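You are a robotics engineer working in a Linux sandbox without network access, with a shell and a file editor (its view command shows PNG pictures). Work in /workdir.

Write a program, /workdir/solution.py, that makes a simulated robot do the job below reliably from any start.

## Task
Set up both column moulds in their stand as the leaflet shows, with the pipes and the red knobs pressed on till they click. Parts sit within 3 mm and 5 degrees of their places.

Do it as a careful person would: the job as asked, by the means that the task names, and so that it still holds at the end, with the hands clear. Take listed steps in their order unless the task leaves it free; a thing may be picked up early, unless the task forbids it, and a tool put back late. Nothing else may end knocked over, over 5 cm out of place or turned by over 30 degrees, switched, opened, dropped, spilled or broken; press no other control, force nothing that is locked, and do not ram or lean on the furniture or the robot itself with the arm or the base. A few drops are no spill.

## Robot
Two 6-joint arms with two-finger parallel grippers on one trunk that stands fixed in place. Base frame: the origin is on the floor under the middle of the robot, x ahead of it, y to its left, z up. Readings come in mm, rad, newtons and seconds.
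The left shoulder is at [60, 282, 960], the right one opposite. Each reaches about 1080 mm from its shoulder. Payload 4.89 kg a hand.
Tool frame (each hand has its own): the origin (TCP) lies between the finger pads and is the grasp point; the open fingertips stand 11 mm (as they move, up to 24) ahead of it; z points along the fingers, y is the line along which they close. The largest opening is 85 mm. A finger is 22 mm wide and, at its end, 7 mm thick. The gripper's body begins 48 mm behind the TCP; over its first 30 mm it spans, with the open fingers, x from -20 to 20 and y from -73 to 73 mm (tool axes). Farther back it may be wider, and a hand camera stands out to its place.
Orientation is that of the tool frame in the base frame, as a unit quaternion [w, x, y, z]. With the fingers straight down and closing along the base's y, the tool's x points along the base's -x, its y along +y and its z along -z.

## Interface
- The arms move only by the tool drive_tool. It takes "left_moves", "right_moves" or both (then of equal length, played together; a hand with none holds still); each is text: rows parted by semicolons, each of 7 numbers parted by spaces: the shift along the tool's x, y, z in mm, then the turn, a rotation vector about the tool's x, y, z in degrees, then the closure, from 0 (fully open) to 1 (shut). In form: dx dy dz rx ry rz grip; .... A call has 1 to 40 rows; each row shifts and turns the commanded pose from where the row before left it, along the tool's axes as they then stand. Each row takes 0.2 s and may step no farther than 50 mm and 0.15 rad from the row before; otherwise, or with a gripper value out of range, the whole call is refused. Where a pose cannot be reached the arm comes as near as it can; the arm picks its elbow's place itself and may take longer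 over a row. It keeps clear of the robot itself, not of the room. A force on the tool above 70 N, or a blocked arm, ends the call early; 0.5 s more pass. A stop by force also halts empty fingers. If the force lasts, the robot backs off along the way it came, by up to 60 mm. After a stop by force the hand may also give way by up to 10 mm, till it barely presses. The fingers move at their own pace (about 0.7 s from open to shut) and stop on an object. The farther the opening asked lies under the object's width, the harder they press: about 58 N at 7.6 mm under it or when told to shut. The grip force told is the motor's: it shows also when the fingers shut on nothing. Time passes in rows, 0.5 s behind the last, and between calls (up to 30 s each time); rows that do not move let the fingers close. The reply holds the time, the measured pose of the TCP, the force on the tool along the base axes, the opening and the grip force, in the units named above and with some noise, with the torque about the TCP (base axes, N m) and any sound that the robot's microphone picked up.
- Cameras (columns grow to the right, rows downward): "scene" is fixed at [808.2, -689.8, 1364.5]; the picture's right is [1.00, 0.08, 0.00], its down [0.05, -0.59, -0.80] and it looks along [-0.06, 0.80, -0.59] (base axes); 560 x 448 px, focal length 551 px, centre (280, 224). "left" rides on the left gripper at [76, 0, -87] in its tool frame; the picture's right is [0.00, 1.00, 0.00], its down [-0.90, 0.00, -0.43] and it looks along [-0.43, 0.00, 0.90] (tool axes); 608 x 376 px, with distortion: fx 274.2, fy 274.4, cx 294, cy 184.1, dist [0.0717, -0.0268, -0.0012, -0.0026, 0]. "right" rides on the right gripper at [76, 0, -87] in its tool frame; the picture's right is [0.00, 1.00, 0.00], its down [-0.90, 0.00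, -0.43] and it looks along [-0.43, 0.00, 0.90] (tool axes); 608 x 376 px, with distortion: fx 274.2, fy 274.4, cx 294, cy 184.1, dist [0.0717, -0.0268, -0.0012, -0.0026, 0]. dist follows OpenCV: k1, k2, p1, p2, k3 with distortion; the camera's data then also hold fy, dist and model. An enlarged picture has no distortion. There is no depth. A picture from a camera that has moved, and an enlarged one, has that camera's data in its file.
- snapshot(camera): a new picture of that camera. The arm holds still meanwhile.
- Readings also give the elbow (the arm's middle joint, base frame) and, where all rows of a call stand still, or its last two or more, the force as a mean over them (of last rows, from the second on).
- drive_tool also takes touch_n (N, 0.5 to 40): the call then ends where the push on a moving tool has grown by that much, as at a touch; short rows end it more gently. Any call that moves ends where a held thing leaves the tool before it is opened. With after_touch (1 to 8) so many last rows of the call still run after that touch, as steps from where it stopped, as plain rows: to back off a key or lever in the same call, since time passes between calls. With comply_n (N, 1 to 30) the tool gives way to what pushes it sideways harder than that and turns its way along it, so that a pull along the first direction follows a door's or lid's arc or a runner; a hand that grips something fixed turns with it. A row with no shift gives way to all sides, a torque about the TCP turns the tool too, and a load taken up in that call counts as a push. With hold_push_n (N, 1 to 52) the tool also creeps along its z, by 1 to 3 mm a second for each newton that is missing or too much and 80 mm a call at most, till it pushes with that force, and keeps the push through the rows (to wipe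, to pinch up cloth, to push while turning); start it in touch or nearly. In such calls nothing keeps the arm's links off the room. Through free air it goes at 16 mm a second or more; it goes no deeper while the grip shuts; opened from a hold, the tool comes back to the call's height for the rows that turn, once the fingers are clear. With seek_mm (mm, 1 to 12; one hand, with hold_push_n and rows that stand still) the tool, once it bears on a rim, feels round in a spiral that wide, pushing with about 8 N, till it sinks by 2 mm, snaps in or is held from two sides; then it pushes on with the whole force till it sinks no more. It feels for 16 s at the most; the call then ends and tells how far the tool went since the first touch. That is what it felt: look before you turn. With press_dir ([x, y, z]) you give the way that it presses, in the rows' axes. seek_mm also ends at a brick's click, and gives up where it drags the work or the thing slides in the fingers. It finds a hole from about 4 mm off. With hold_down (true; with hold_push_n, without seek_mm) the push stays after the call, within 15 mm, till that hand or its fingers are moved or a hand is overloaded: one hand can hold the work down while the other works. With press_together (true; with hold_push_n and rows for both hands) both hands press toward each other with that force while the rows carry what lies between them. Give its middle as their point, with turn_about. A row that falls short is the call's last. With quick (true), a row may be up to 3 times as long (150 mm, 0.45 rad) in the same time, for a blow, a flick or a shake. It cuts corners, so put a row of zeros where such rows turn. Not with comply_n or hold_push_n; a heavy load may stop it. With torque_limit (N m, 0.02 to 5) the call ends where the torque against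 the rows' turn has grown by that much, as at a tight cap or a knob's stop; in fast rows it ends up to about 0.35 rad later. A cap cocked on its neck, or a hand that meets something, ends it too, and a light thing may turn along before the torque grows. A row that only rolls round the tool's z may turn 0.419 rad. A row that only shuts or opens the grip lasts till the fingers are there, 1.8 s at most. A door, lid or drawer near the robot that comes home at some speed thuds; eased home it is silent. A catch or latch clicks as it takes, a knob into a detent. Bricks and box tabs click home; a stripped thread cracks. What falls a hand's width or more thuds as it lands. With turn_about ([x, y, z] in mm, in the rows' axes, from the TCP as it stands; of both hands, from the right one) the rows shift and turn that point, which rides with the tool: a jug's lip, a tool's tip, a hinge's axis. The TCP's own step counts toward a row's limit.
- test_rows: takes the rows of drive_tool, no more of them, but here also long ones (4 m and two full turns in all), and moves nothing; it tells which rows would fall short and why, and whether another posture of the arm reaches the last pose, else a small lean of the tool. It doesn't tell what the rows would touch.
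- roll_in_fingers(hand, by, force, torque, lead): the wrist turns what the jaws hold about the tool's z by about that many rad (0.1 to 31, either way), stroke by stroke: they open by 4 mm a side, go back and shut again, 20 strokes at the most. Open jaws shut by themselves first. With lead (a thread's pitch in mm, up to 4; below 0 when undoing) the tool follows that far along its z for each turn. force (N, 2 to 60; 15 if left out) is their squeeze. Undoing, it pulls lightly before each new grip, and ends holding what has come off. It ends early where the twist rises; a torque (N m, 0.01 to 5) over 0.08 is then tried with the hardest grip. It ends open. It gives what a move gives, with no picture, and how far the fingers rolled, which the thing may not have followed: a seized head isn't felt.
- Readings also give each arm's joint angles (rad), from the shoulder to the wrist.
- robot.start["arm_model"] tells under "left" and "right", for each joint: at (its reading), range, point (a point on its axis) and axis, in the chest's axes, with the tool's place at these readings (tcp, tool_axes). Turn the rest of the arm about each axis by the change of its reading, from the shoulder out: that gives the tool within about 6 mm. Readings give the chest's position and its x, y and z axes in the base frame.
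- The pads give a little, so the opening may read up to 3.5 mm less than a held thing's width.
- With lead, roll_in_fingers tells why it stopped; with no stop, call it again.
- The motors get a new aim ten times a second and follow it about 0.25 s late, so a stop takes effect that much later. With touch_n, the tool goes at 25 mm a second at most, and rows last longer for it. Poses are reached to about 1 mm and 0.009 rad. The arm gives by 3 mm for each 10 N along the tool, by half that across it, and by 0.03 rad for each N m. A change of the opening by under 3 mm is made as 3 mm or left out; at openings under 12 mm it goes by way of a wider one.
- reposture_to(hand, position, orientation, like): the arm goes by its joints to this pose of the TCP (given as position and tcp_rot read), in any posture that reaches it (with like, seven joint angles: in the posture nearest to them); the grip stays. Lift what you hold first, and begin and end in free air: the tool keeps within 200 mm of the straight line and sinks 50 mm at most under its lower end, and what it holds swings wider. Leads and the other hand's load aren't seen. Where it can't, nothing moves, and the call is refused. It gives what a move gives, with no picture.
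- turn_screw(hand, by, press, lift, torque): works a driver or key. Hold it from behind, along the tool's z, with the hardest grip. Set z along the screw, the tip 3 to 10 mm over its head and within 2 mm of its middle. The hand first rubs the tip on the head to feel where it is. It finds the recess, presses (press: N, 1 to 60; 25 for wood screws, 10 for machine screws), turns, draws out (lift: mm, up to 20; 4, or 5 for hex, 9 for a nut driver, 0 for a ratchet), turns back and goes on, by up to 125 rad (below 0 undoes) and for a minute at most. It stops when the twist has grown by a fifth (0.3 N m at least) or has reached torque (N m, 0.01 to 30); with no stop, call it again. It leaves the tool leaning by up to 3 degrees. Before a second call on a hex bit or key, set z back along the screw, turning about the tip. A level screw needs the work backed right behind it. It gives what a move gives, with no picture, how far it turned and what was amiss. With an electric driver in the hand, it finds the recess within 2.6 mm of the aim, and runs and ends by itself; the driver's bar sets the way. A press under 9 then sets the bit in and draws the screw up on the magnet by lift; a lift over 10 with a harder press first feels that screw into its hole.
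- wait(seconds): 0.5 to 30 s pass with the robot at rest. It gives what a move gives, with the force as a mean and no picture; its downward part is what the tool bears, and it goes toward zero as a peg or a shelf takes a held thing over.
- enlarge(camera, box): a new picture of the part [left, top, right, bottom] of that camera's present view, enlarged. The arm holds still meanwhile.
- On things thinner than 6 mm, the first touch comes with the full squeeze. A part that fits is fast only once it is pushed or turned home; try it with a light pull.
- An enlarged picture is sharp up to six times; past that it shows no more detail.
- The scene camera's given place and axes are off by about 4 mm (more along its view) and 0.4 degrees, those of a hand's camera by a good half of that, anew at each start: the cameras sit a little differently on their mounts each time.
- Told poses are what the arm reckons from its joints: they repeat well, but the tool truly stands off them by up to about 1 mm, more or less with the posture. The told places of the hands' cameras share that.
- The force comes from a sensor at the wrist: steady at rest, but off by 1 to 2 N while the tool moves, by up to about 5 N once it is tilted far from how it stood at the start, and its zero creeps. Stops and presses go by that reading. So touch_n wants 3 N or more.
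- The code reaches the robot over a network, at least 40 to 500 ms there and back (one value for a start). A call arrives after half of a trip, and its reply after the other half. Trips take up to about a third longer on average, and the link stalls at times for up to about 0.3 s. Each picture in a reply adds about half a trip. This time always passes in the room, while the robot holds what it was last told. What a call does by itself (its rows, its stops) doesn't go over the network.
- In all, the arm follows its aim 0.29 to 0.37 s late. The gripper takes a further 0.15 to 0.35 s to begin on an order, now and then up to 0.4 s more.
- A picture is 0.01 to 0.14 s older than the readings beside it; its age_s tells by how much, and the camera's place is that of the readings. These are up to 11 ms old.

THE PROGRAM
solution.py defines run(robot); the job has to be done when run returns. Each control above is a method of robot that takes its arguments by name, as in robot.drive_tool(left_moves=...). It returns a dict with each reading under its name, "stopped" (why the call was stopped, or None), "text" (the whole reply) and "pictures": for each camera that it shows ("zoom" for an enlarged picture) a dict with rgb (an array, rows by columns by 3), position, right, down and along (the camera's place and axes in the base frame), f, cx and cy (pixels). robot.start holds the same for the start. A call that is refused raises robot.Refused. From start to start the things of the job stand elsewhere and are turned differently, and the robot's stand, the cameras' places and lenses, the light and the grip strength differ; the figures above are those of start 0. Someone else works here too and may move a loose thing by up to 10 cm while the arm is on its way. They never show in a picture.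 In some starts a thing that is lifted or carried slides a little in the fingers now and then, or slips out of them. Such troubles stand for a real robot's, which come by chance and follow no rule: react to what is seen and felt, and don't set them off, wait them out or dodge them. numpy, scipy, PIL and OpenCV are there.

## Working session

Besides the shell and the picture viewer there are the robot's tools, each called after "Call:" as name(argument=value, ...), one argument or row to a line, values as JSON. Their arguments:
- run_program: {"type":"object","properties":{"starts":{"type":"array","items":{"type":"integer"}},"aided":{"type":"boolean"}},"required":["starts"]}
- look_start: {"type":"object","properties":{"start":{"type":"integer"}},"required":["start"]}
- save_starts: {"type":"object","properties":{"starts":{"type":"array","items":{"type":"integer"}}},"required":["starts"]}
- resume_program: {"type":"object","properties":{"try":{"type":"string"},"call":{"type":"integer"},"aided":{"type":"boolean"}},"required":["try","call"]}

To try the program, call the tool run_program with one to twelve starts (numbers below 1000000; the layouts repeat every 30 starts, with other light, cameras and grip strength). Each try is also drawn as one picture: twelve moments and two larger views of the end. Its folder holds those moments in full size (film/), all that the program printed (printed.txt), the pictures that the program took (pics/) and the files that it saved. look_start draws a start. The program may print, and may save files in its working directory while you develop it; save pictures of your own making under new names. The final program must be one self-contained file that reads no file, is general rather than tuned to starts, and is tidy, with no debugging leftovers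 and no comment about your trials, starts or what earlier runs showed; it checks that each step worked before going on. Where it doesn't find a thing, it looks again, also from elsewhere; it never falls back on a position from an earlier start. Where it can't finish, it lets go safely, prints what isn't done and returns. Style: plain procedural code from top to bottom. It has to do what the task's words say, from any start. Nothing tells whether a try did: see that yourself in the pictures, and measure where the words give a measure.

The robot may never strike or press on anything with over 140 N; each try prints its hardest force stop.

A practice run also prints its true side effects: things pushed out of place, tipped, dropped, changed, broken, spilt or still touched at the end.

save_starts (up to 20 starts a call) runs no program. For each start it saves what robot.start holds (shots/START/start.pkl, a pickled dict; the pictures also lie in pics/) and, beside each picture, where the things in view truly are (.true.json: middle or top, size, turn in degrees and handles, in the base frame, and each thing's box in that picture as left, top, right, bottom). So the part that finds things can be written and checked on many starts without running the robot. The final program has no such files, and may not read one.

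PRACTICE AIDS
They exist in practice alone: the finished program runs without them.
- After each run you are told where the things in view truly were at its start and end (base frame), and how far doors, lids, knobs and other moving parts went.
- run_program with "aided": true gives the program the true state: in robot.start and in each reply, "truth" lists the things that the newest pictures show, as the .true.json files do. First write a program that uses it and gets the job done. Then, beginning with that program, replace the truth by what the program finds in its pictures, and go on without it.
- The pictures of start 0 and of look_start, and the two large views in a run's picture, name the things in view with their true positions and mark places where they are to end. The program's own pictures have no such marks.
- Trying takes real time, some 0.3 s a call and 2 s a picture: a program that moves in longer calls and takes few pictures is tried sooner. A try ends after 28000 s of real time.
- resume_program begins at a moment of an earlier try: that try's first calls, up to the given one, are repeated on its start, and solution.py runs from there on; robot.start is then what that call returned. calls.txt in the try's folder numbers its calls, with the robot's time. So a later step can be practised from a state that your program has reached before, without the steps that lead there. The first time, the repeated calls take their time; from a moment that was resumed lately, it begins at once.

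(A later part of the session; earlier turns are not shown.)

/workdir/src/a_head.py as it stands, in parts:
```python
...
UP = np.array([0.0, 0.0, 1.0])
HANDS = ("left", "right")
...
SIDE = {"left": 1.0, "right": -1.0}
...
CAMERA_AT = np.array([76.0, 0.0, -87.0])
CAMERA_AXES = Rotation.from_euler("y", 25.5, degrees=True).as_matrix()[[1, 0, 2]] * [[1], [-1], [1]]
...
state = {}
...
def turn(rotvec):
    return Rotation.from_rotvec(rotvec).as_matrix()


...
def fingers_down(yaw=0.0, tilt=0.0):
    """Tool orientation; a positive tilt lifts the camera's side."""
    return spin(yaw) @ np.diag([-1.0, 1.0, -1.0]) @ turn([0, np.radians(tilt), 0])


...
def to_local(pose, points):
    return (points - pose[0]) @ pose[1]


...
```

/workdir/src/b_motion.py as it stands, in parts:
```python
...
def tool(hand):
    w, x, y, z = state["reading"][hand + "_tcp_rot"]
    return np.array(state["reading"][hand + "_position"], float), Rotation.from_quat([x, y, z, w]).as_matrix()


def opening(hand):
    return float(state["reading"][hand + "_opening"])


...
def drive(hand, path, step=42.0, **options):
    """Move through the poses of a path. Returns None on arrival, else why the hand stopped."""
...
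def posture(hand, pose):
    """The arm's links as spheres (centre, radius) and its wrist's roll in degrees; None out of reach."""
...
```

View /workdir/start0/pics/000_scene.png

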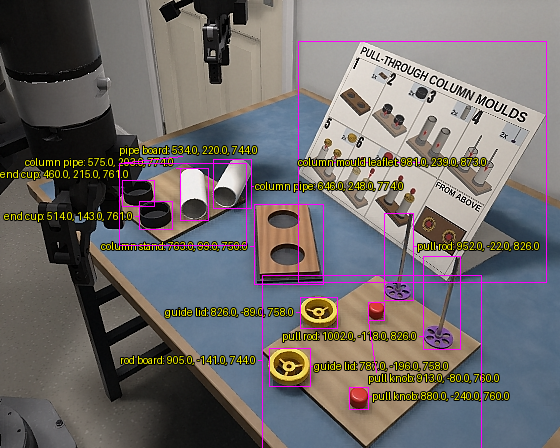

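```bash
cd /workdir && cat lib0.py exp.py mont.py; ls runs/* | head -80; ls runs/011/pics | head -50
```

```text
import numpy as np, time
from scipy.spatial.transform import Rotation as Rot
ST={}
def Rq(q): return Rot.from_quat([q[1],q[2],q[3],q[0]]).as_matrix()
def pose(h): return np.array(ST['r'][h+'_position'],float), Rq(ST['r'][h+'_tcp_rot'])
def down(yaw=0,tilt=0):
    return Rot.from_euler('z',yaw,degrees=True).as_matrix()@np.diag([-1.,1,-1])@Rot.from_euler('y',tilt,degrees=True).as_matrix()
def rows(p0,R0,p1,R1,g,step=45,astep=0.14):
    rv=Rot.from_matrix(R0.T@R1).as_rotvec()
    n=int(max(1,np.ceil(np.linalg.norm(p1-p0)/step),np.ceil(np.linalg.norm(rv)/astep)))
    out=[];R=R0
    for i in range(n):
        d=R.T@(p1-p0)/n
        out.append(' '.join(f'{v:.3f}' for v in [*d,*np.degrees(rv/n),g]))
        R=R@Rot.from_rotvec(rv/n).as_matrix()
    return out
G={'left':0,'right':0}
def say(r,h):
    print('  ',h,'t',r['time'],'p',r[h+'_position'],'F',r[h+'_force'],'open',r[h+'_opening'],r[h+'_finger_force'],'stop',(r['stopped'] or '')[:90],[l for l in r['text'].split('\n') if not l.startswith(('stopped','left','right','time','chest'))])
CMD={}
def move(robot,h,p,R=None,g=None,step=45,still=0,**kw):
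    p0,R0=CMD.get(h) or pose(h)
    if R is None: R=R0
    if g is not None: G[h]=g
    rs=rows(p0,R0,np.array(p,float),R,G[h],step)
    rs+=[f'0 0 0 0 0 0 {G[h]}']*still
    for i in range(0,len(rs),40):
        r=robot.drive_tool(**{h+'_moves':';'.join(rs[i:i+40])},**kw)
        ST['r']=r
        if r['stopped']: break
    off=np.linalg.norm(pose(h)[0]-p)>3 or Rot.from_matrix(pose(h)[1]@R.T).magnitude()>0.015
    CMD[h]=pose(h) if (off or r['stopped'] or 'hold_push_n' in kw or 'comply_n' in kw) else (np.array(p,float),R)
    say(r,h)
    if off: print('      err',np.round(pose(h)[0]-p,2),np.round(Rot.from_matrix(pose(h)[1]@R.T).as_rotvec(),4))
    return r
def grip(robot,h,g):
    G[h]=g
    r=robot.drive_tool(**{h+'_moves':f'0 0 0 0 0 0 {g}'}); ST['r']=r; say(r,h); return r
def zoom_at(robot,cam,P,rad):
    c=robot.snapshot(camera=cam)['pictures'][cam]
    d=np.array(P)-c['position']; z=d@c['along']
    u=c['cx']+c['f']*(d@c['right'])/z; v=c['cy']+c['f']*(d@c['down'])/z; w=c['f']*rad/z
    H,W=c['rgb'].shape[:2]
    box=[int(max(0,u-w)),int(max(0,v-w)),int(min(W,u+w)),int(min(H,v+w))]
    r=robot.enlarge(camera=cam,box=box)
    print('   zoom',box,r['text'],{k:v for k,v in r['pictures']['zoom'].items() if k in('f','cx','cy')})
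    return r

def T(robot,name): return [t for t in robot.start['truth'] if t['name']==name]
def zoom6(robot,cam,P,rad):
    h=cam
    p,R=pose(h); C=p+R@[76,0,-87]; d=R.T@(np.array(P)-C)
    z=d@[-0.43,0,0.903]; u=294+274*d[1]/z; v=184+274*(d@[-0.903,0,-0.43])/z; w=274*rad/z
    box=[int(max(0,u-w)),int(max(0,v-w)),int(min(608,u+w)),int(min(376,v+w))]
    return robot.enlarge(camera=cam,box=box)
def gw(w): return float(np.clip(1-w/85,0,1))
def tip(w): return np.interp(w,[0,25,55,85],[24,23.5,20.3,11])
def press(robot,h,n,rows=10,**kw):
    r=robot.drive_tool(**{h+'_moves':';'.join([f'0 0 0 0 0 0 {G[h]}']*rows)},hold_push_n=n,**kw); ST['r']=r; CMD[h]=pose(h); print('PRESS',n); say(r,h); return r
def pick(robot,h,c,z,w,R=None,hi=960,op=85):
    move(robot,h,[c[0],c[1],hi],down(0) if R is None else R,g=gw(op))
    move(robot,h,[c[0],c[1],z],still=1)
    grip(robot,h,gw(w-8))
    move(robot,h,[c[0],c[1],hi])
def T(robot,name):
    tr=robot.snapshot(camera='scene')['truth']
    o=[t for t in tr if t['name']==name]; print(name,[(t['centre'],t['yaw'],t['tilt']) for t in o]); return o
def run(robot):
    ST['r']=robot.start
    st=T(robot,'column stand')[0]; a=np.radians(st['yaw'])
    H=[np.array(st['centre'][:2])+s*52*np.array([np.cos(a),np.sin(a)]) for s in(1,-1)]
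    move(robot,'right',[450,-350,1050])
    h='left'
    c=robot.start['pictures']['scene']; P=np.array([480,-60,1100.]); v=P-c['position']; v/=np.linalg.norm(v)
    for k in range(2):
        print('CUP');c=T(robot,'end cup')[k]['centre']
        pick(robot,h,c,774-9+tip(58),58,hi=880)
        move(robot,h,[*H[k],880]); zoom6(robot,h,[*H[k],860],50)
        move(robot,h,[*H[k],803],still=1); zoom6(robot,h,[*H[k],770],50)
        move(robot,h,[*H[k],770],step=3,touch_n=6)
        grip(robot,h,0); move(robot,h,[*H[k],880])
        zoom6(robot,h,[*H[k],770],50)
    for k in range(2):
        print('PIPE');t=[t for t in robot.start['truth'] if t['name']=='column pipe'][k]; c=np.array(t['centre'],float); y=t['yaw']+90
        if np.cos(np.radians(y))<0: y+=180
        ax=np.array([np.cos(np.radians(y)),np.sin(np.radians(y)),0])
        ax=-ax; R=down(y,50)
        g=c-ax*25-R[:,2]*8
        move(robot,h,g+[0,0,150],R,g=gw(70)); move(robot,h,g-R[:,2]*50); move(robot,h,g,still=1); grip(robot,h,gw(40))
        move(robot,h,g+[0,0,170]); zoom6(robot,h,c+[0,0,170],70)
        R2=down(0,-40)
        R2=down(60,-40)
        S=np.array([*H[k],752+80.])-R2[:,2]*8
        move(robot,h,S+[0,0,120],R2); move(robot,h,S+[0,0,33],still=1); zoom6(robot,h,[*H[k],820],70)
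        move(robot,h,S-[0,0,8],step=2,touch_n=4); print('seat',S); grip(robot,h,gw(70))
        move(robot,h,CMD[h][0]-R2[:,2]*60); move(robot,h,[*H[k],940],down(0)); T(robot,'column pipe')
        move(robot,h,[*H[k],900]); grip(robot,h,gw(41)); move(robot,h,[*H[k],880],step=2,touch_n=5)
        for n in (10,15,20,30,45): press(robot,h,n)
        move(robot,h,[*H[k],960],g=0)
        zoom6(robot,h,[*H[k],830],70)
    move(robot,h,[450,350,1050])
    h='right'
    for k in range(2):
        print('ROD');c=T(robot,'pull rod')[k]['centre']
        pick(robot,h,c,904-25+24,6,hi=1040,op=40)
        move(robot,h,[*H[k],1040],still=1); zoom6(robot,h,[*H[k],940],100)
        move(robot,h,[*H[k],915]);move(robot,h,[*H[k],890],step=2,touch_n=4)
        grip(robot,h,gw(40)); move(robot,h,[*H[k],1000])
        zoom6(robot,h,[*H[k],880],40)
    for k in range(2):
        print('LID');c=T(robot,'guide lid')[k]['centre']
        pick(robot,h,c,767-9+tip(56),56,hi=960)
        move(robot,h,[*H[k],960]);move(robot,h,[*H[k],942],still=1); zoom6(robot,h,[*H[k],915],40)
        move(robot,h,[*H[k],870],step=3,touch_n=5)
        zoom6(robot,h,[*H[k],870],40)
        grip(robot,h,0); move(robot,h,[*H[k],960])
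    for k in range(2):
        print('KNOB');c=T(robot,'pull knob')[k]['centre']
        pick(robot,h,c,771-15+tip(24),24,hi=960,op=50)
        move(robot,h,[*H[k],960]);move(robot,h,[*H[k],942],still=1); zoom6(robot,h,[*H[k],910],25)
        move(robot,h,[*H[k],915],step=2,touch_n=5)
        grip(robot,h,gw(50)); move(robot,h,[*H[k],960]); zoom6(robot,h,[*H[k],905],25); grip(robot,h,gw(3)); move(robot,h,[*H[k],930],step=2,touch_n=5)
        for n in (10,15,20,30,45): press(robot,h,n)
        move(robot,h,[*H[k],960]);grip(robot,h,gw(50)); move(robot,h,[*H[k],980])
        zoom6(robot,h,[*H[k],900],40)


    move(robot,'right',[450,-350,1050])
    move(robot,'left',[470,300,960],down(90,-25))
    for k in range(2):
        zoom6(robot,'left',[*H[k],880],45); zoom6(robot,'left',[*H[k],770],45)
import sys, numpy as np
from PIL import Image
out=sys.argv[1]; cols=int(sys.argv[2]); sc=float(sys.argv[3]); fs=sys.argv[4:]
ims=[Image.open(f).convert('RGB') for f in fs]
ims=[i.resize((int(i.width*sc),int(i.height*sc)),Image.LANCZOS) for i in ims]
w=max(i.width for i in ims); h=max(i.height for i in ims)
rows=(len(ims)+cols-1)//cols
M=Image.new('RGB',(w*cols,h*rows))
for k,i in enumerate(ims): M.paste(i,((k%cols)*w,(k//cols)*h))
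M.save(out)
runs/002_start0:
calls.txt
film
film.png
pics
printed.txt
solution.py

runs/003_start19:
calls.txt
film
film.png
pics
printed.txt
solution.py

runs/004_start19:
calls.txt
film
film.png
pics
printed.txt
solution.py

runs/005_start5:
calls.txt
film
film.png
pics
printed.txt
solution.py

runs/006_start5:
calls.txt
film
film.png
pics
printed.txt
solution.py

runs/007_start5:
calls.txt
film
film.png
pics
printed.txt
solution.py

runs/008_start5:
calls.txt
film
film.png
pics
printed.txt
solution.py

runs/009_start5:
calls.txt
film
film.png
pics
printed.txt
solution.py

runs/010_start14:
calls.txt
film
film.png
pics
printed.txt
solution.py

runs/011_start14:
calls.txt
film
film.png
pics
printed.txt
solution.pyls: cannot access 'runs/011/pics': No such file or directory
```

```bash
cd /workdir && ls runs/011_start14/pics | head -80; rm -f tmp/a.png; python3 mont.py tmp/a.png 4 0.62 $(ls runs/011_start14/pics/*zoom*.png | head -24)
```

```text
000_left.json
000_left.png
000_right.json
000_right.png
000_scene.json
000_scene.png
001_scene.json
001_scene.png
003_scene.json
003_scene.png
010_zoom.json
010_zoom.png
013_zoom.json
013_zoom.png
018_zoom.json
018_zoom.png
019_scene.json
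019_scene.png
026_zoom.json
026_zoom.png
028_zoom.json
028_zoom.png
033_zoom.json
033_zoom.png
041_zoom.json
041_zoom.png
044_zoom.json
044_zoom.png
050_scene.json
050_scene.png
063_zoom.json
063_zoom.png
071_zoom.json
071_zoom.png
075_zoom.json
075_zoom.png
081_scene.json
081_scene.png
093_zoom.json
093_zoom.png
096_scene.json
096_scene.png
103_zoom.json
103_zoom.png
109_zoom.json
109_zoom.png
110_scene.json
110_scene.png
```

View /workdir/tmp/a.png

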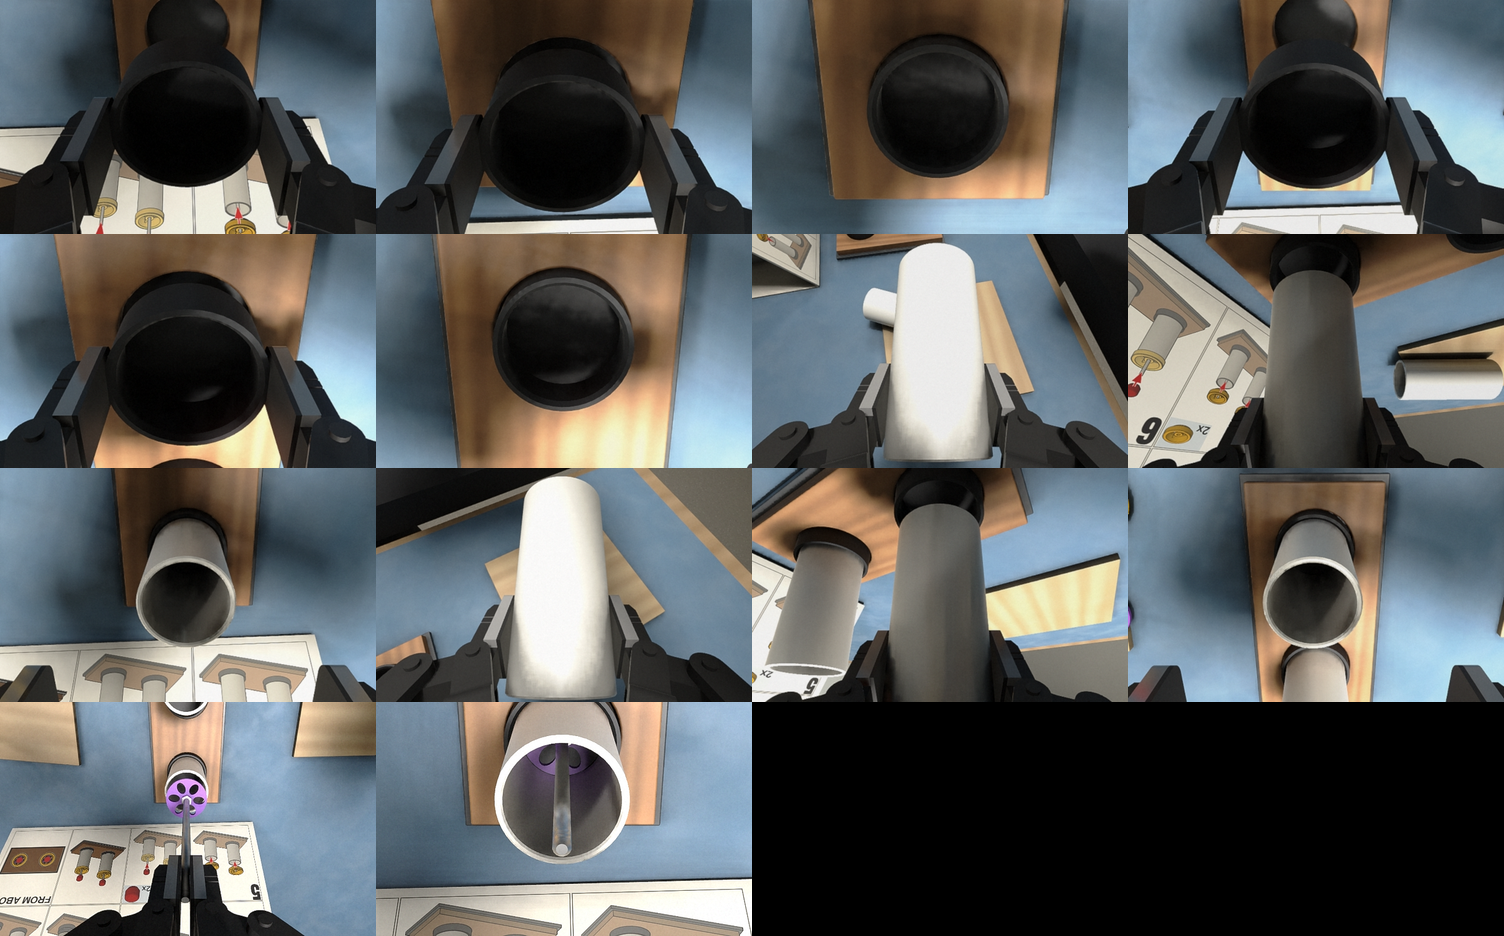

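```bash
cd /workdir && cat runs/011_start14/pics/010_zoom.json; echo; python3 - <<'E'
import pickle
s=pickle.load(open('shots/3/start.pkl','rb'))
print(s.keys()); print({k:v for k,v in s['pictures']['left'].items() if k!='rgb'}); print({k:v for k,v in s['pictures']['scene'].items() if k!='rgb'})
print(s['arm_model']['left'].keys(), s['arm_model']['left']['point'][0], s['chest position'], s['chest axes'])
E
tail -20 runs/011_start14/printed.txt | cut -c1-220
```

```text
{"position": [445.8, 71.4, 967.4], "right": [0.0007, 1.0, -0.0008], "down": [0.9026, -0.0003, 0.4304], "along": [0.4304, -0.001, -0.9026], "f": 495.4, "cx": 303.3, "cy": 104.4, "age_s": 0.019}
dict_keys(['stopped', 'text', 'time', 'left_position', 'left_tcp_rot', 'left_force', 'left_moment', 'left_opening', 'left_finger_force', 'left_joint angles', 'left_elbow', 'right_position', 'right_tcp_rot', 'right_force', 'right_moment', 'right_opening', 'right_finger_force', 'right_joint angles', 'right_elbow', 'chest position', 'chest axes', 'pictures', 'arm_model'])
{'position': array([ 500.8,  210.7, 1099.7]), 'right': array([-1.1e-03,  1.0e+00,  4.0e-04]), 'down': array([9.025e-01, 7.000e-04, 4.306e-01]), 'along': array([ 4.306e-01,  9.000e-04, -9.025e-01]), 'f': 274.2, 'cx': 294.0, 'cy': 184.1, 'fy': 274.4, 'dist': array([ 0.0717, -0.0268, -0.0012, -0.0026,  0.    ]), 'model': 'radial', 'age_s': 0.119}
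{'position': array([-1.0000e+00,  6.8580e+02,  1.5389e+03]), 'right': array([-0.7648, -0.6442,  0.    ]), 'down': array([-0.4747,  0.5636, -0.676 ]), 'along': array([ 0.4355, -0.517 , -0.7369]), 'f': 615.4, 'cx': 280.0, 'cy': 224.0, 'age_s': 0.112}
dict_keys(['at', 'range', 'point', 'axis', 'slides', 'tcp', 'tool_axes']) [60.0, 420.0, 0.0] [-0.0, 0.2, 960.0] [[1.0, 0.0, 0.0], [0.0, 1.0, 0.0], [0.0, 0.0, 1.0]]
   right t 125.0 p [474.9, -106.5, 902.8] F [0.3, -0.2, 0.0] open 40.2 0.1 stop  []
   right t 126.7 p [474.9, -106.4, 902.7] F [0.1, -0.4, 0.2] open 5.9 42.8 stop  []
   right t 128.2 p [475.2, -106.3, 1039.1] F [0.4, -0.4, -0.9] open 5.9 42.9 stop  []
   right t 130.1 p [521.7, 71.0, 1039.3] F [0.4, -0.8, -0.6] open 5.9 42.6 stop  []
   right t 131.5 p [521.4, 71.1, 914.3] F [0.3, -0.6, -0.4] open 5.9 43.1 stop  []
   right t 133.6 p [522.0, 71.2, 905.4] F [0.6, -0.6, 0.5] open 5.9 42.6 stop stopped in row 7 (right hand): the force on the tool changed by as much as was asked; the  []
      err [ 0.   0.2 15.4] [ 0.    -0.002  0.   ]
   right t 135.1 p [522.0, 71.2, 905.5] F [0.7, -0.8, 0.1] open 39.9 0.1 stop  []
   right t 136.4 p [522.3, 70.3, 1000.3] F [0.6, -0.2, -0.1] open 39.9 0.1 stop  []
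ROD
pull rod [([522.0, 71.0, 829.0], 145.0, 0)]
Traceback (most recent call last):
  File "solution.py", line 104, in run
    print('ROD');c=T(robot,'pull rod')[k]['centre']
                   ~~~~~~~~~~~~~~~~~~~^^^
IndexError: list index out of range
```

```bash
cd /workdir && cat > src/x_collect.py <<'E'


# ---------------------------------------------------------------- data collection (practice only)
import pickle
AIM = turn([0, -np.radians(8), 0]) @ CAMERA_AXES[2]
DATA = []


def shot(hand, tag, centre=None, radius=None):
    box = [0, 0, 608, 376]
    if centre is not None:
        x, y, z = CAMERA_AXES @ (to_local(tool(hand), centre) - CAMERA_AT)
        u, v, half = 294 + 274 * x / z, 184 + 274 * y / z, 274 * radius / z
        box = [max(u - 1.6 * half, 0), max(v - half, 0), min(u + 1.6 * half, 608), min(v + half, 376)]
        if box[2] - box[0] < 10 or box[3] - box[1] < 10:
            return
    r = state["robot"].enlarge(camera=hand, box=[int(round(b)) for b in box])
    p = r["pictures"]["zoom"]
    print(tag, hand, [int(b) for b in box], p["f"], p["cx"], p["cy"], p["rgb"].shape)
    DATA.append(dict(tag=tag, hand=hand, pic=p, tools={h: tool(h) for h in HANDS}, open={h: opening(h) for h in HANDS}, truth=r.get("truth")))


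def eye_pose(target, distance, yaw, tilt, side=0.0):
    R = fingers_down(yaw, tilt)
    return target - distance * R @ AIM + side * R[:, 1] - R @ CAMERA_AT, R


def go(hand, pose):
    print("go", hand, pose[0].round(), posture(hand, pose) is not None, drive(hand, [pose, pose]))


def run(robot):
    st = robot.start
    state.update(robot=robot, reading=st, clicks=0, asked={h: 85.0 for h in HANDS})
    state["aim"] = {h: tool(h) for h in HANDS}
    state["shoulder"] = {h: np.array(st["chest position"]) + st["arm_model"][h]["point"][0] for h in HANDS}
    park = {h: (np.array([420.0, SIDE[h] * 520, 1130.0]), fingers_down()) for h in HANDS}
    for h in HANDS:
        drive(h, [(np.array([*tool(h)[0][:2], 1130.0]), tool(h)[1]), park[h]])
    c = st["pictures"]["scene"]
    centre = c["position"] + c["along"] * (740 - c["position"][2]) / c["along"][2]
    print("centre", centre)
    truth = robot.snapshot(camera="scene")["truth"] + st["truth"]
    for h in HANDS:
        for s in (1, -1):
            go(h, eye_pose(centre + [0, SIDE[h] * 170, 0], 480, 0, 12, SIDE[h] * s * 100))
            shot(h, "over")
            truth += DATA[-1]["truth"]
        stand = np.array([t for t in truth if t["name"] == "column stand"][0]["centre"]) + [0, 0, 10.0]
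        d = stand - state["shoulder"][h]
        heading = np.degrees(np.arctan2(d[1], d[0]))
        for yaw, tilt in ((-70, 0), (0, 35), (70, 0), (0, -10)):
            pose = eye_pose(stand, 320, heading + yaw, tilt)
            if posture(h, pose) is None:
                pose = eye_pose(stand, 320, heading + yaw / 2, -15)
            go(h, pose)
            shot(h, "stand", stand, 100)
        names = ("end cup", "column pipe") if h == "left" else ("pull rod", "guide lid", "pull knob")
        things = {(t["name"], tuple(t["centre"])): t for t in truth if t["name"] in names}
        middle = np.mean([t["centre"] for t in things.values()], 0) * [1, 1, 0] + [0, 0, 760]
        for s in (-1, 1):
            go(h, eye_pose(middle, 320, 0, 10 if middle[0] < 700 else -10, SIDE[h] * s * 90))
            shot(h, "wide")
            for t in things.values():
                shot(h, t["name"].split()[-1], np.array(t["centre"], float), {"pull rod": 75, "column pipe": 80}.get(t["name"], 45))
        go(h, park[h])
    pickle.dump(dict(views=DATA, truth=truth, centre=centre), open("data.pkl", "wb"))
E
cat src/a_head.py src/b_motion.py src/x_collect.py > solution.py
```

```text
(no output)
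```

Call:
run_program(
  starts=[0,17],
  aided=true,
)

```text
start 0: the program ran to its end; ended at 64 s after 57 calls; force stops 0; side effects: none; picture: runs/012_start0/film.png
truly, at the start (base frame, mm): column stand middle [763.0, 99.0, 750.0], turned 98.0 degrees; end cup middle [460.0, 215.0, 761.0], turned -41.0 degrees; pull rod middle [952.0, -22.0, 826.0], turned 161.0 degrees; guide lid middle [826.0, -89.0, 758.0], turned -48.0 degrees; end cup middle [514.0, 143.0, 761.0], turned 138.0 degrees; pull rod middle [1002.0, -118.0, 826.0], turned -45.0 degrees; guide lid middle [787.0, -196.0, 758.0], turned 45.0 degrees; column pipe middle [646.0, 248.0, 774.0], turned -5.0 degrees; pull knob middle [913.0, -80.0, 760.0], turned 70.0 degrees; column pipe middle [575.0, 203.0, 774.0], turned 13.0 degrees; pull knob middle [880.0, -240.0, 760.0], turned 135.0 degrees; pipe board middle [534.0, 220.0, 744.0], turned -41.0 degrees; column mould leaflet middle [981.0, 239.0, 873.0], turned -51.0 degrees; rod board middle [905.0, -141.0, 744.0], turned -45.0 degrees
truly, at the end (base frame, mm): column stand middle [763.0, 99.0, 750.0], turned 98.0 degrees; end cup middle [460.0, 215.0, 761.0], turned -41.0 degrees; pull rod middle [952.0, -22.0, 826.0], turned 161.0 degrees; guide lid middle [826.0, -89.0, 758.0], turned -48.0 degrees; end cup middle [514.0, 143.0, 761.0], turned 138.0 degrees; pull rod middle [1002.0, -118.0, 826.0], turned -45.0 degrees; guide lid middle [787.0, -196.0, 758.0], turned 45.0 degrees; column pipe middle [646.0, 248.0, 774.0], turned -5.0 degrees; pull knob middle [913.0, -80.0, 760.0], turned 70.0 degrees; column pipe middle [575.0, 203.0, 774.0], turned 13.0 degrees; pull knob middle [880.0, -240.0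, 760.0], turned 135.0 degrees
ne
stand left [154, 136, 431, 309] 604.7 303.8 105.6 (378, 608, 3)
go left [644. 153. 920.] True None
stand left [156, 135, 432, 308] 604.7 301.7 105.6 (378, 608, 3)
go left [481. 112. 955.] True None
wide left [0, 0, 608, 376] 282.9 293.8 184.5 (378, 608, 3)
cup left [323, 102, 458, 187] 1241.4 -128.5 364.1 (378, 608, 3)
cup left [257, 153, 386, 233] 1282.1 173.9 144.9 (378, 608, 3)
pipe left [301, 234, 514, 368] 796.7 -17.1 -144.2 (378, 608, 3)
pipe left [261, 177, 487, 318] 745.3 89.7 16.5 (378, 608, 3)
go left [481. 292. 955.] True None
wide left [0, 0, 608, 376] 282.9 293.8 184.5 (378, 608, 3)
cup left [154, 103, 289, 188] 1241.4 621.3 359.7 (378, 608, 3)
cup left [97, 154, 225, 234] 1304.0 917.3 142.1 (378, 608, 3)
pipe left [151, 235, 364, 368] 795.4 402.9 -146.6 (378, 608, 3)
pipe left [103, 178, 329, 319] 739.8 506.2 16.3 (378, 608, 3)
go left [ 420.  520. 1130.] True None
go right [ 622. -116. 1086.] True None
over right [0, 0, 608, 376] 282.9 293.8 184.5 (378, 608, 3)
go right [ 622.   84. 1086.] True None
over right [0, 0, 608, 376] 282.9 293.8 184.5 (378, 608, 3)
go right [679. 155. 940.] True None
stand right [154, 136, 431, 309] 604.7 303.8 105.6 (378, 608, 3)
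go right [647.  14. 908.] True None
stand right [155, 134, 432, 307] 607.8 302.9 108.5 (378, 608, 3)
go right [791.   2. 940.] True None
stand right [155, 136, 432, 309] 604.7 302.9 105.6 (378, 608, 3)
go right [658.  22. 920.] True None
stand right [155, 135, 432, 308] 604.7 301.7 105.6 (378, 608, 3)
go right [763. -34. 920.] True None
wide right [0, 0, 608, 376] 282.9 293.8 184.5 (378, 608, 3)
rod right [195, 235, 417, 374] 760.2 270.7 -137.7 (378, 608, 3)
lid right [169, 128, 311, 217] 1180.2 529.7 236.1 (378, 608, 3)
rod right [123, 265, 325, 376] 847.2 512.4 -206.7 (378, 608, 3)
lid right [44, 90, 198, 186] 1097.0 966.6 369.2 (378, 608, 3)
knob right [196, 197, 316, 272] 1389.6 491.1 -65.1 (378, 608, 3)
knob right [48, 174, 176, 254] 1317.4 1147.4 47.3 (378, 608, 3)
go right [ 763. -214.  920.] True None
wide right [0, 0, 608, 376] 282.9 293.8 184.5 (378, 608, 3)
rod right [361, 234, 583, 372] 762.4 -176.2 -134.2 (378, 608, 3)
lid right [346, 127, 488, 215] 1182.3 -218.8 240.4 (378, 608, 3)
rod right [275, 264, 476, 376] 843.4 57.8 -204.1 (378, 608, 3)
lid right [237, 89, 390, 185] 1088.3 225.0 373.6 (378, 608, 3)
knob right [346, 196, 467, 271] 1391.0 -260.5 -59.9 (378, 608, 3)
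knob right [208, 173, 335, 253] 1300.1 406.3 52.3 (378, 608, 3)
go right [ 420. -520. 1130.] True None

start 17: the program ran to its end; ended at 77 s after 57 calls; force stops 0; side effects: none; picture: runs/012_start17/film.png
truly, at the start (base frame, mm): column stand middle [405.0, 53.0, 750.0], turned 92.0 degrees; end cup middle [329.0, 401.0, 761.0], turned -104.0 degrees; pull rod middle [461.0, -162.0, 826.0], turned 27.0 degrees; guide lid middle [389.0, -125.0, 758.0], turned -91.0 degrees; end cup middle [288.0, 245.0, 759.0], turned 81.0 degrees; pull rod middle [477.0, -231.0, 826.0], turned -91.0 degrees; guide lid middle [387.0, -229.0, 758.0], turned -91.0 degrees; column pipe middle [434.0, 333.0, 774.0], turned -133.0 degrees; pull knob middle [232.0, -217.0, 754.0], turned 50.0 degrees; column pipe middle [431.0, 259.0, 774.0], turned -121.0 degrees; pull knob middle [304.0, -228.0, 760.0], turned 89.0 degrees; column mould leaflet middle [708.0, -24.0, 873.0], turned -92.0 degrees; face cloth middle [561.0, -507.0, 760.0], its own corners [[580.0, -434.0, 745.0], [505.0, -496.0, 743.0], [539.0, -651.0, 743.0], [657.0, -446.0, 745.0]], 35% lying open; pipe board middle [367.0, 339.0, 744.0], turned -104.0 degrees; rod board middle [393.0, -178.0, 744.0], turned -91.0 degrees
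truly, at the end (base frame, mm): column stand middle [405.0, 53.0, 750.0], turned 92.0 degrees; end cup middle [329.0, 401.0, 761.0], turned -104.0 degrees; pull rod middle [461.0, -162.0, 826.0], turned 27.0 degrees; guide lid middle [389.0, -125.0, 758.0], turned -91.0 degrees; end cup middle [288.0, 245.0, 759.0], turned 81.0 degrees; pull rod middle [477.0, -231.0, 826.0], turned -91.0 degrees; guide lid middle [387.0, -229.0, 758.0], turned -91.0 degrees; column pipe middle [434.0, 333.0, 774.0], turned -133.0 degrees; pull knob middle [232.0, -217.0, 754.0], turned 50.0 degrees; column pipe middle [431.0, 259.0, 774.0], turned -121.0 degrees; pull knob middle [304.0, -228.0, 760.0], turned 89.0 degrees; face cloth middle [561.0, -507.0, 760.0], its own corners [[580.0, -434.0, 745.0], [505.0, -496.0, 743.0], [539.0, -651.0, 743.0], [657.0, -446.0, 745.0]], 35% lying open; pipe board middle [367.0, 339.0, 744.0], turned -104.0 degrees
ne
stand left [154, 136, 431, 309] 604.7 304.9 103.4 (378, 608, 3)
go left [316. 148. 920.] True None
stand left [155, 136, 432, 309] 604.5 301.7 103.4 (378, 608, 3)
go left [303. 220. 955.] True None
wide left [0, 0, 608, 376] 282.9 293.8 184.5 (378, 608, 3)
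cup left [392, 149, 521, 229] 1289.7 -443.5 163.4 (378, 608, 3)
cup left [250, 110, 384, 193] 1240.2 198.3 332.9 (378, 608, 3)
pipe left [281, 210, 499, 346] 771.0 39.7 -71.5 (378, 608, 3)
pipe left [217, 207, 437, 344] 770.1 211.7 -66.0 (378, 608, 3)
go left [303. 400. 955.] True None
wide left [0, 0, 608, 376] 282.9 293.8 184.5 (378, 608, 3)
cup left [230, 148, 360, 229] 1280.8 298.7 163.4 (378, 608, 3)
cup left [83, 109, 217, 193] 1263.3 945.4 336.5 (378, 608, 3)
pipe left [126, 209, 346, 347] 771.0 459.6 -71.3 (378, 608, 3)
pipe left [62, 207, 282, 344] 763.8 627.4 -61.9 (378, 608, 3)
go left [ 420.  520. 1130.] True None
go right [ 227. -297. 1086.] True None
over right [0, 0, 608, 376] 282.9 293.8 184.5 (378, 608, 3)
go right [ 227.  -97. 1086.] True None
over right [0, 0, 608, 376] 282.9 293.8 184.5 (378, 608, 3)
go right [308.  81. 940.] True None
stand right [155, 137, 431, 310] 604.7 304.9 103.4 (378, 608, 3)
go right [417.  70. 965.] True None
stand right [155, 135, 431, 308] 604.5 303.8 107.8 (378, 608, 3)
go right [461. -31. 940.] True None
stand right [155, 135, 432, 308] 604.7 302.9 105.6 (378, 608, 3)
go right [328. -52. 920.] True None
stand right [155, 136, 431, 309] 608.2 303.8 104.1 (378, 608, 3)
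go right [ 307. -109.  955.] True None
wide right [0, 0, 608, 376] 282.9 293.8 184.5 (378, 608, 3)
rod right [122, 252, 359, 376] 716.8 436.1 -116.7 (378, 608, 3)
lid right [218, 194, 341, 270] 1354.6 371.8 -48.8 (378, 608, 3)
rod right [57, 266, 291, 376] 743.7 614.9 -135.3 (378, 608, 3)
lid right [130, 192, 252, 268] 1356.0 799.6 -38.9 (378, 608, 3)
knob right [120, 48, 259, 135] 1219.1 753.3 589.1 (378, 608, 3)
knob right [118, 120, 250, 202] 1255.8 793.3 291.3 (378, 608, 3)
go right [ 307. -289.  955.] True None
wide right [0, 0, 608, 376] 282.9 293.8 184.5 (378, 608, 3)
rod right [300, 253, 537, 376] 724.2 -15.9 -121.9 (378, 608, 3)
lid right [371, 194, 494, 271] 1376.2 -380.5 -54.4 (378, 608, 3)
rod right [233, 267, 466, 376] 726.0 159.7 -123.1 (378, 608, 3)
lid right [283, 193, 405, 269] 1371.8 50.9 -44.6 (378, 608, 3)
knob right [294, 49, 432, 136] 1216.9 -0.1 585.8 (378, 608, 3)
knob right [283, 120, 416, 203] 1253.4 50.6 286.7 (378, 608, 3)
go right [ 420. -520. 1130.] True None
```

```bash
cd /workdir; ls runs/012_start17 runs/012_start17/pics | head -20; rm -f tmp/a.png; python3 mont.py tmp/a.png 4 0.66 $(ls runs/012_start17/pics/*zoom*.png | head -24); cat runs/012_start17/printed.txt | head -20
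```

```text
runs/012_start17:
calls.txt
data.pkl
film
film.png
pics
printed.txt
solution.py

runs/012_start17/pics:
000_left.json
000_left.png
000_right.json
000_right.png
000_scene.json
000_scene.png
004_scene.json
004_scene.png
006_zoom.json
006_zoom.png
centre [346.47163769 -27.20924062 740.        ]
go left [ 227.  243. 1086.] True None
over left [0, 0, 608, 376] 282.9 293.8 184.5 (378, 608, 3)
go left [ 227.   43. 1086.] True None
over left [0, 0, 608, 376] 282.9 293.8 184.5 (378, 608, 3)
go left [450. 143. 940.] True None
stand left [156, 136, 433, 309] 604.7 300.7 105.6 (378, 608, 3)
go left [419.  38. 965.] True None
stand left [155, 136, 432, 310] 604.5 302.8 103.4 (378, 608, 3)
go left [313.  13. 940.] True None
stand left [154, 136, 431, 309] 604.7 304.9 103.4 (378, 608, 3)
go left [316. 148. 920.] True None
stand left [155, 136, 432, 309] 604.5 301.7 103.4 (378, 608, 3)
go left [303. 220. 955.] True None
wide left [0, 0, 608, 376] 282.9 293.8 184.5 (378, 608, 3)
cup left [392, 149, 521, 229] 1289.7 -443.5 163.4 (378, 608, 3)
cup left [250, 110, 384, 193] 1240.2 198.3 332.9 (378, 608, 3)
pipe left [281, 210, 499, 346] 771.0 39.7 -71.5 (378, 608, 3)
pipe left [217, 207, 437, 344] 770.1 211.7 -66.0 (378, 608, 3)
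go left [303. 400. 955.] True None
```

View /workdir/tmp/a.png

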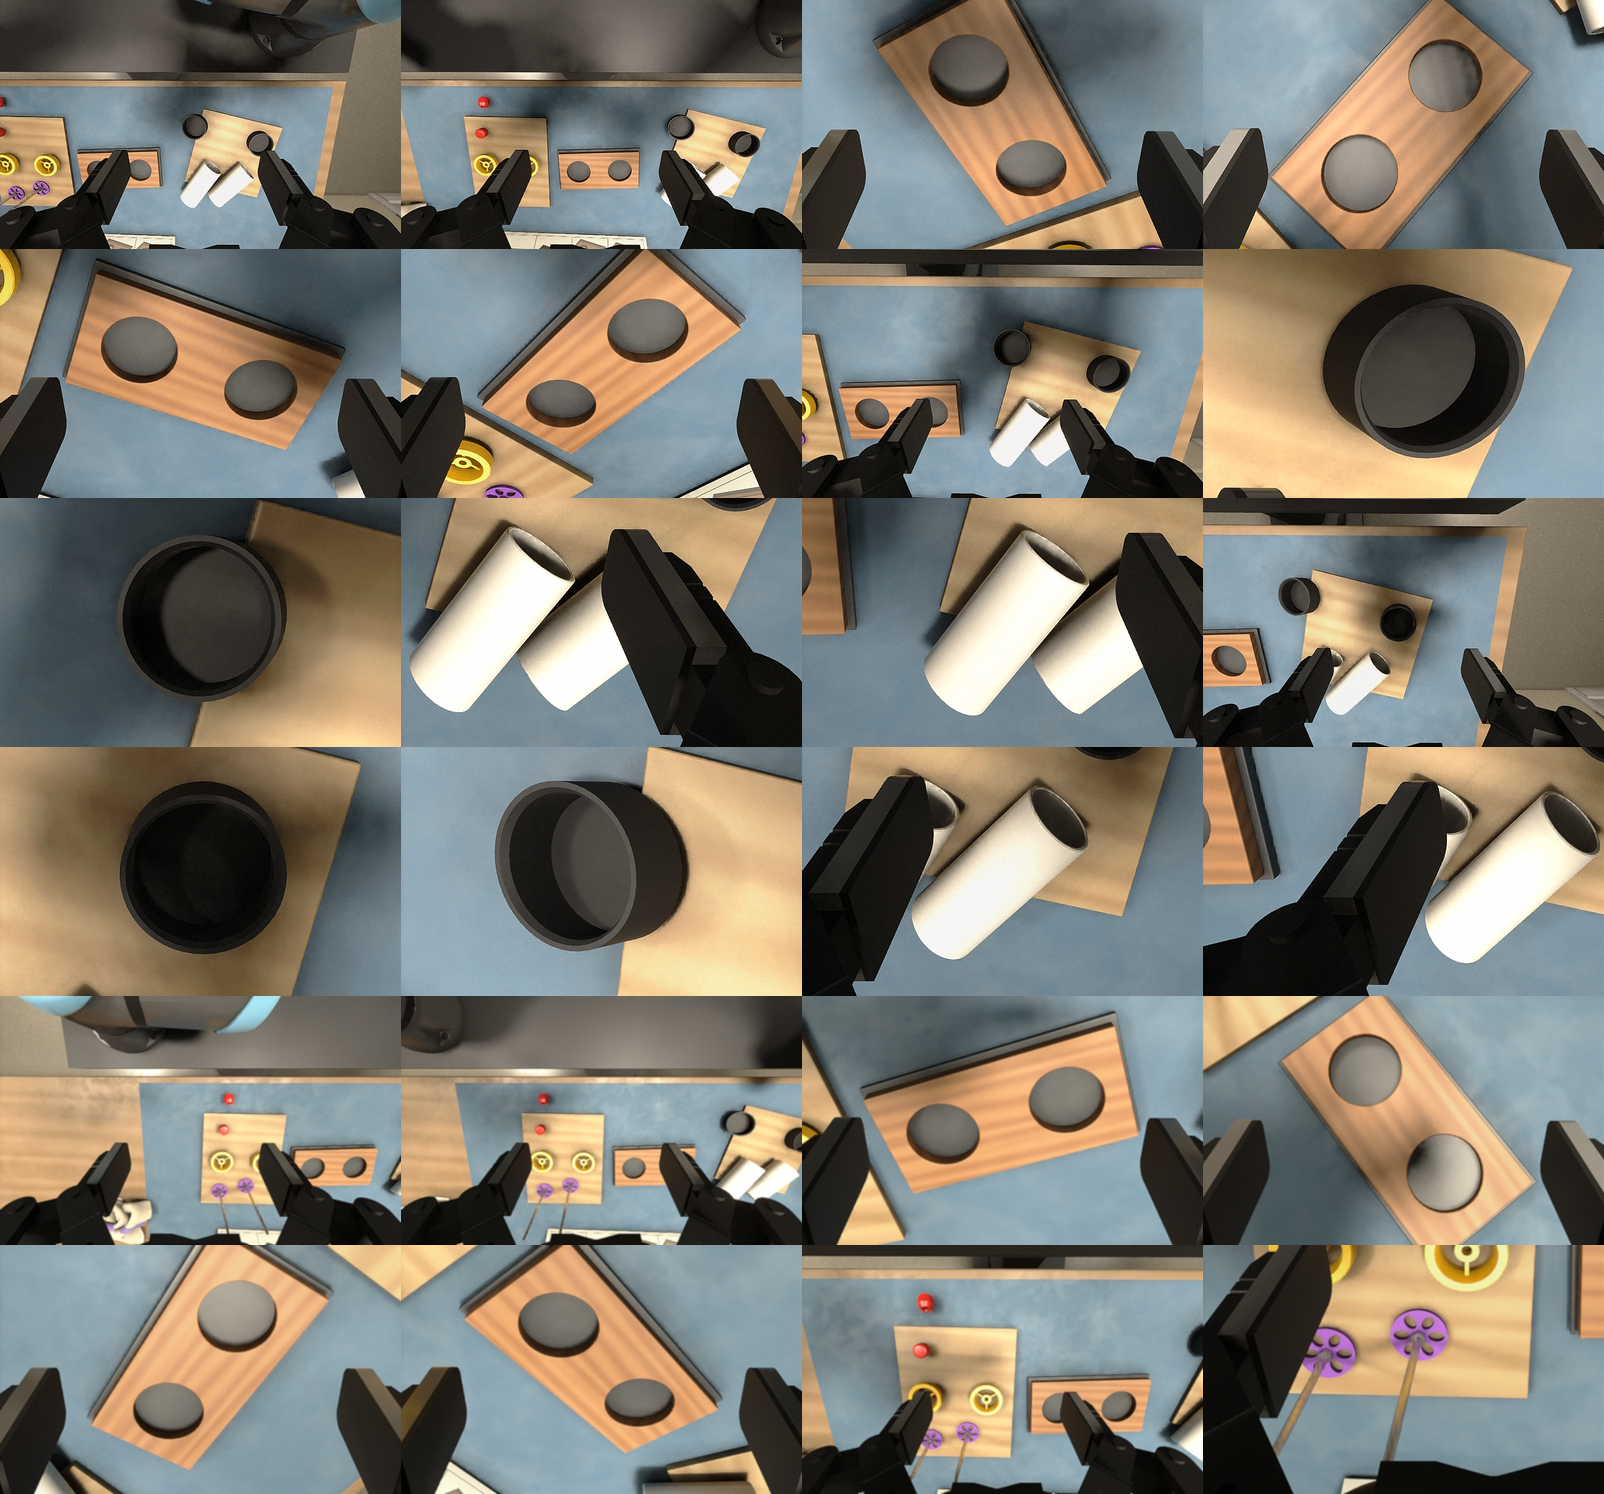

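```bash
cd /workdir && python3 - <<'E'
s=open('src/x_collect.py').read()
s=s.replace("AIM = turn([0, -np.radians(8), 0]) @ CAMERA_AXES[2]","AIM = turn([0, -np.radians(13), 0]) @ UP")
s=s.replace("""        for s in (1, -1):
            go(h, eye_pose(centre + [0, SIDE[h] * 170, 0], 480, 0, 12, SIDE[h] * s * 100))
""","""        for dx, dy in ((-80, 270), (180, 270), (180, 70), (-80, 70)):
            go(h, eye_pose(centre + [dx, SIDE[h] * dy, 0], 540, 0, -5 if centre[0] + dx < 700 else -20))
""")
s=s.replace("((-70, 0), (0, 35), (70, 0), (0, -10))","((-70, -10), (0, 30), (70, -10), (0, -20))")
s=s.replace("pose = eye_pose(stand, 320, heading + yaw, tilt)","pose = eye_pose(stand, 330, heading + yaw, tilt)")
s=s.replace("eye_pose(stand, 320, heading + yaw / 2, -15)","eye_pose(stand, 330, heading + yaw / 2, -15)")
s=s.replace("eye_pose(middle, 320, 0, 10 if middle[0] < 700 else -10, SIDE[h] * s * 90)","eye_pose(middle, 340, 0, 0 if middle[0] < 700 else -15, SIDE[h] * s * 90)")
s=s.replace('''    print(tag, hand, [int(b) for b in box], p["f"], p["cx"], p["cy"], p["rgb"].shape)\n''','')
s=s.replace('''print("go", hand, pose[0].round(), posture(hand, pose) is not None, drive(hand, [pose, pose]))''','''r = drive(hand, [pose, pose])
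    if r: print("go", hand, pose[0].round(), posture(hand, pose) is not None, r)''')
open('src/x_collect.py','w').write(s)
E
cat src/a_head.py src/b_motion.py src/x_collect.py > solution.py
```

```text
(no output)
```

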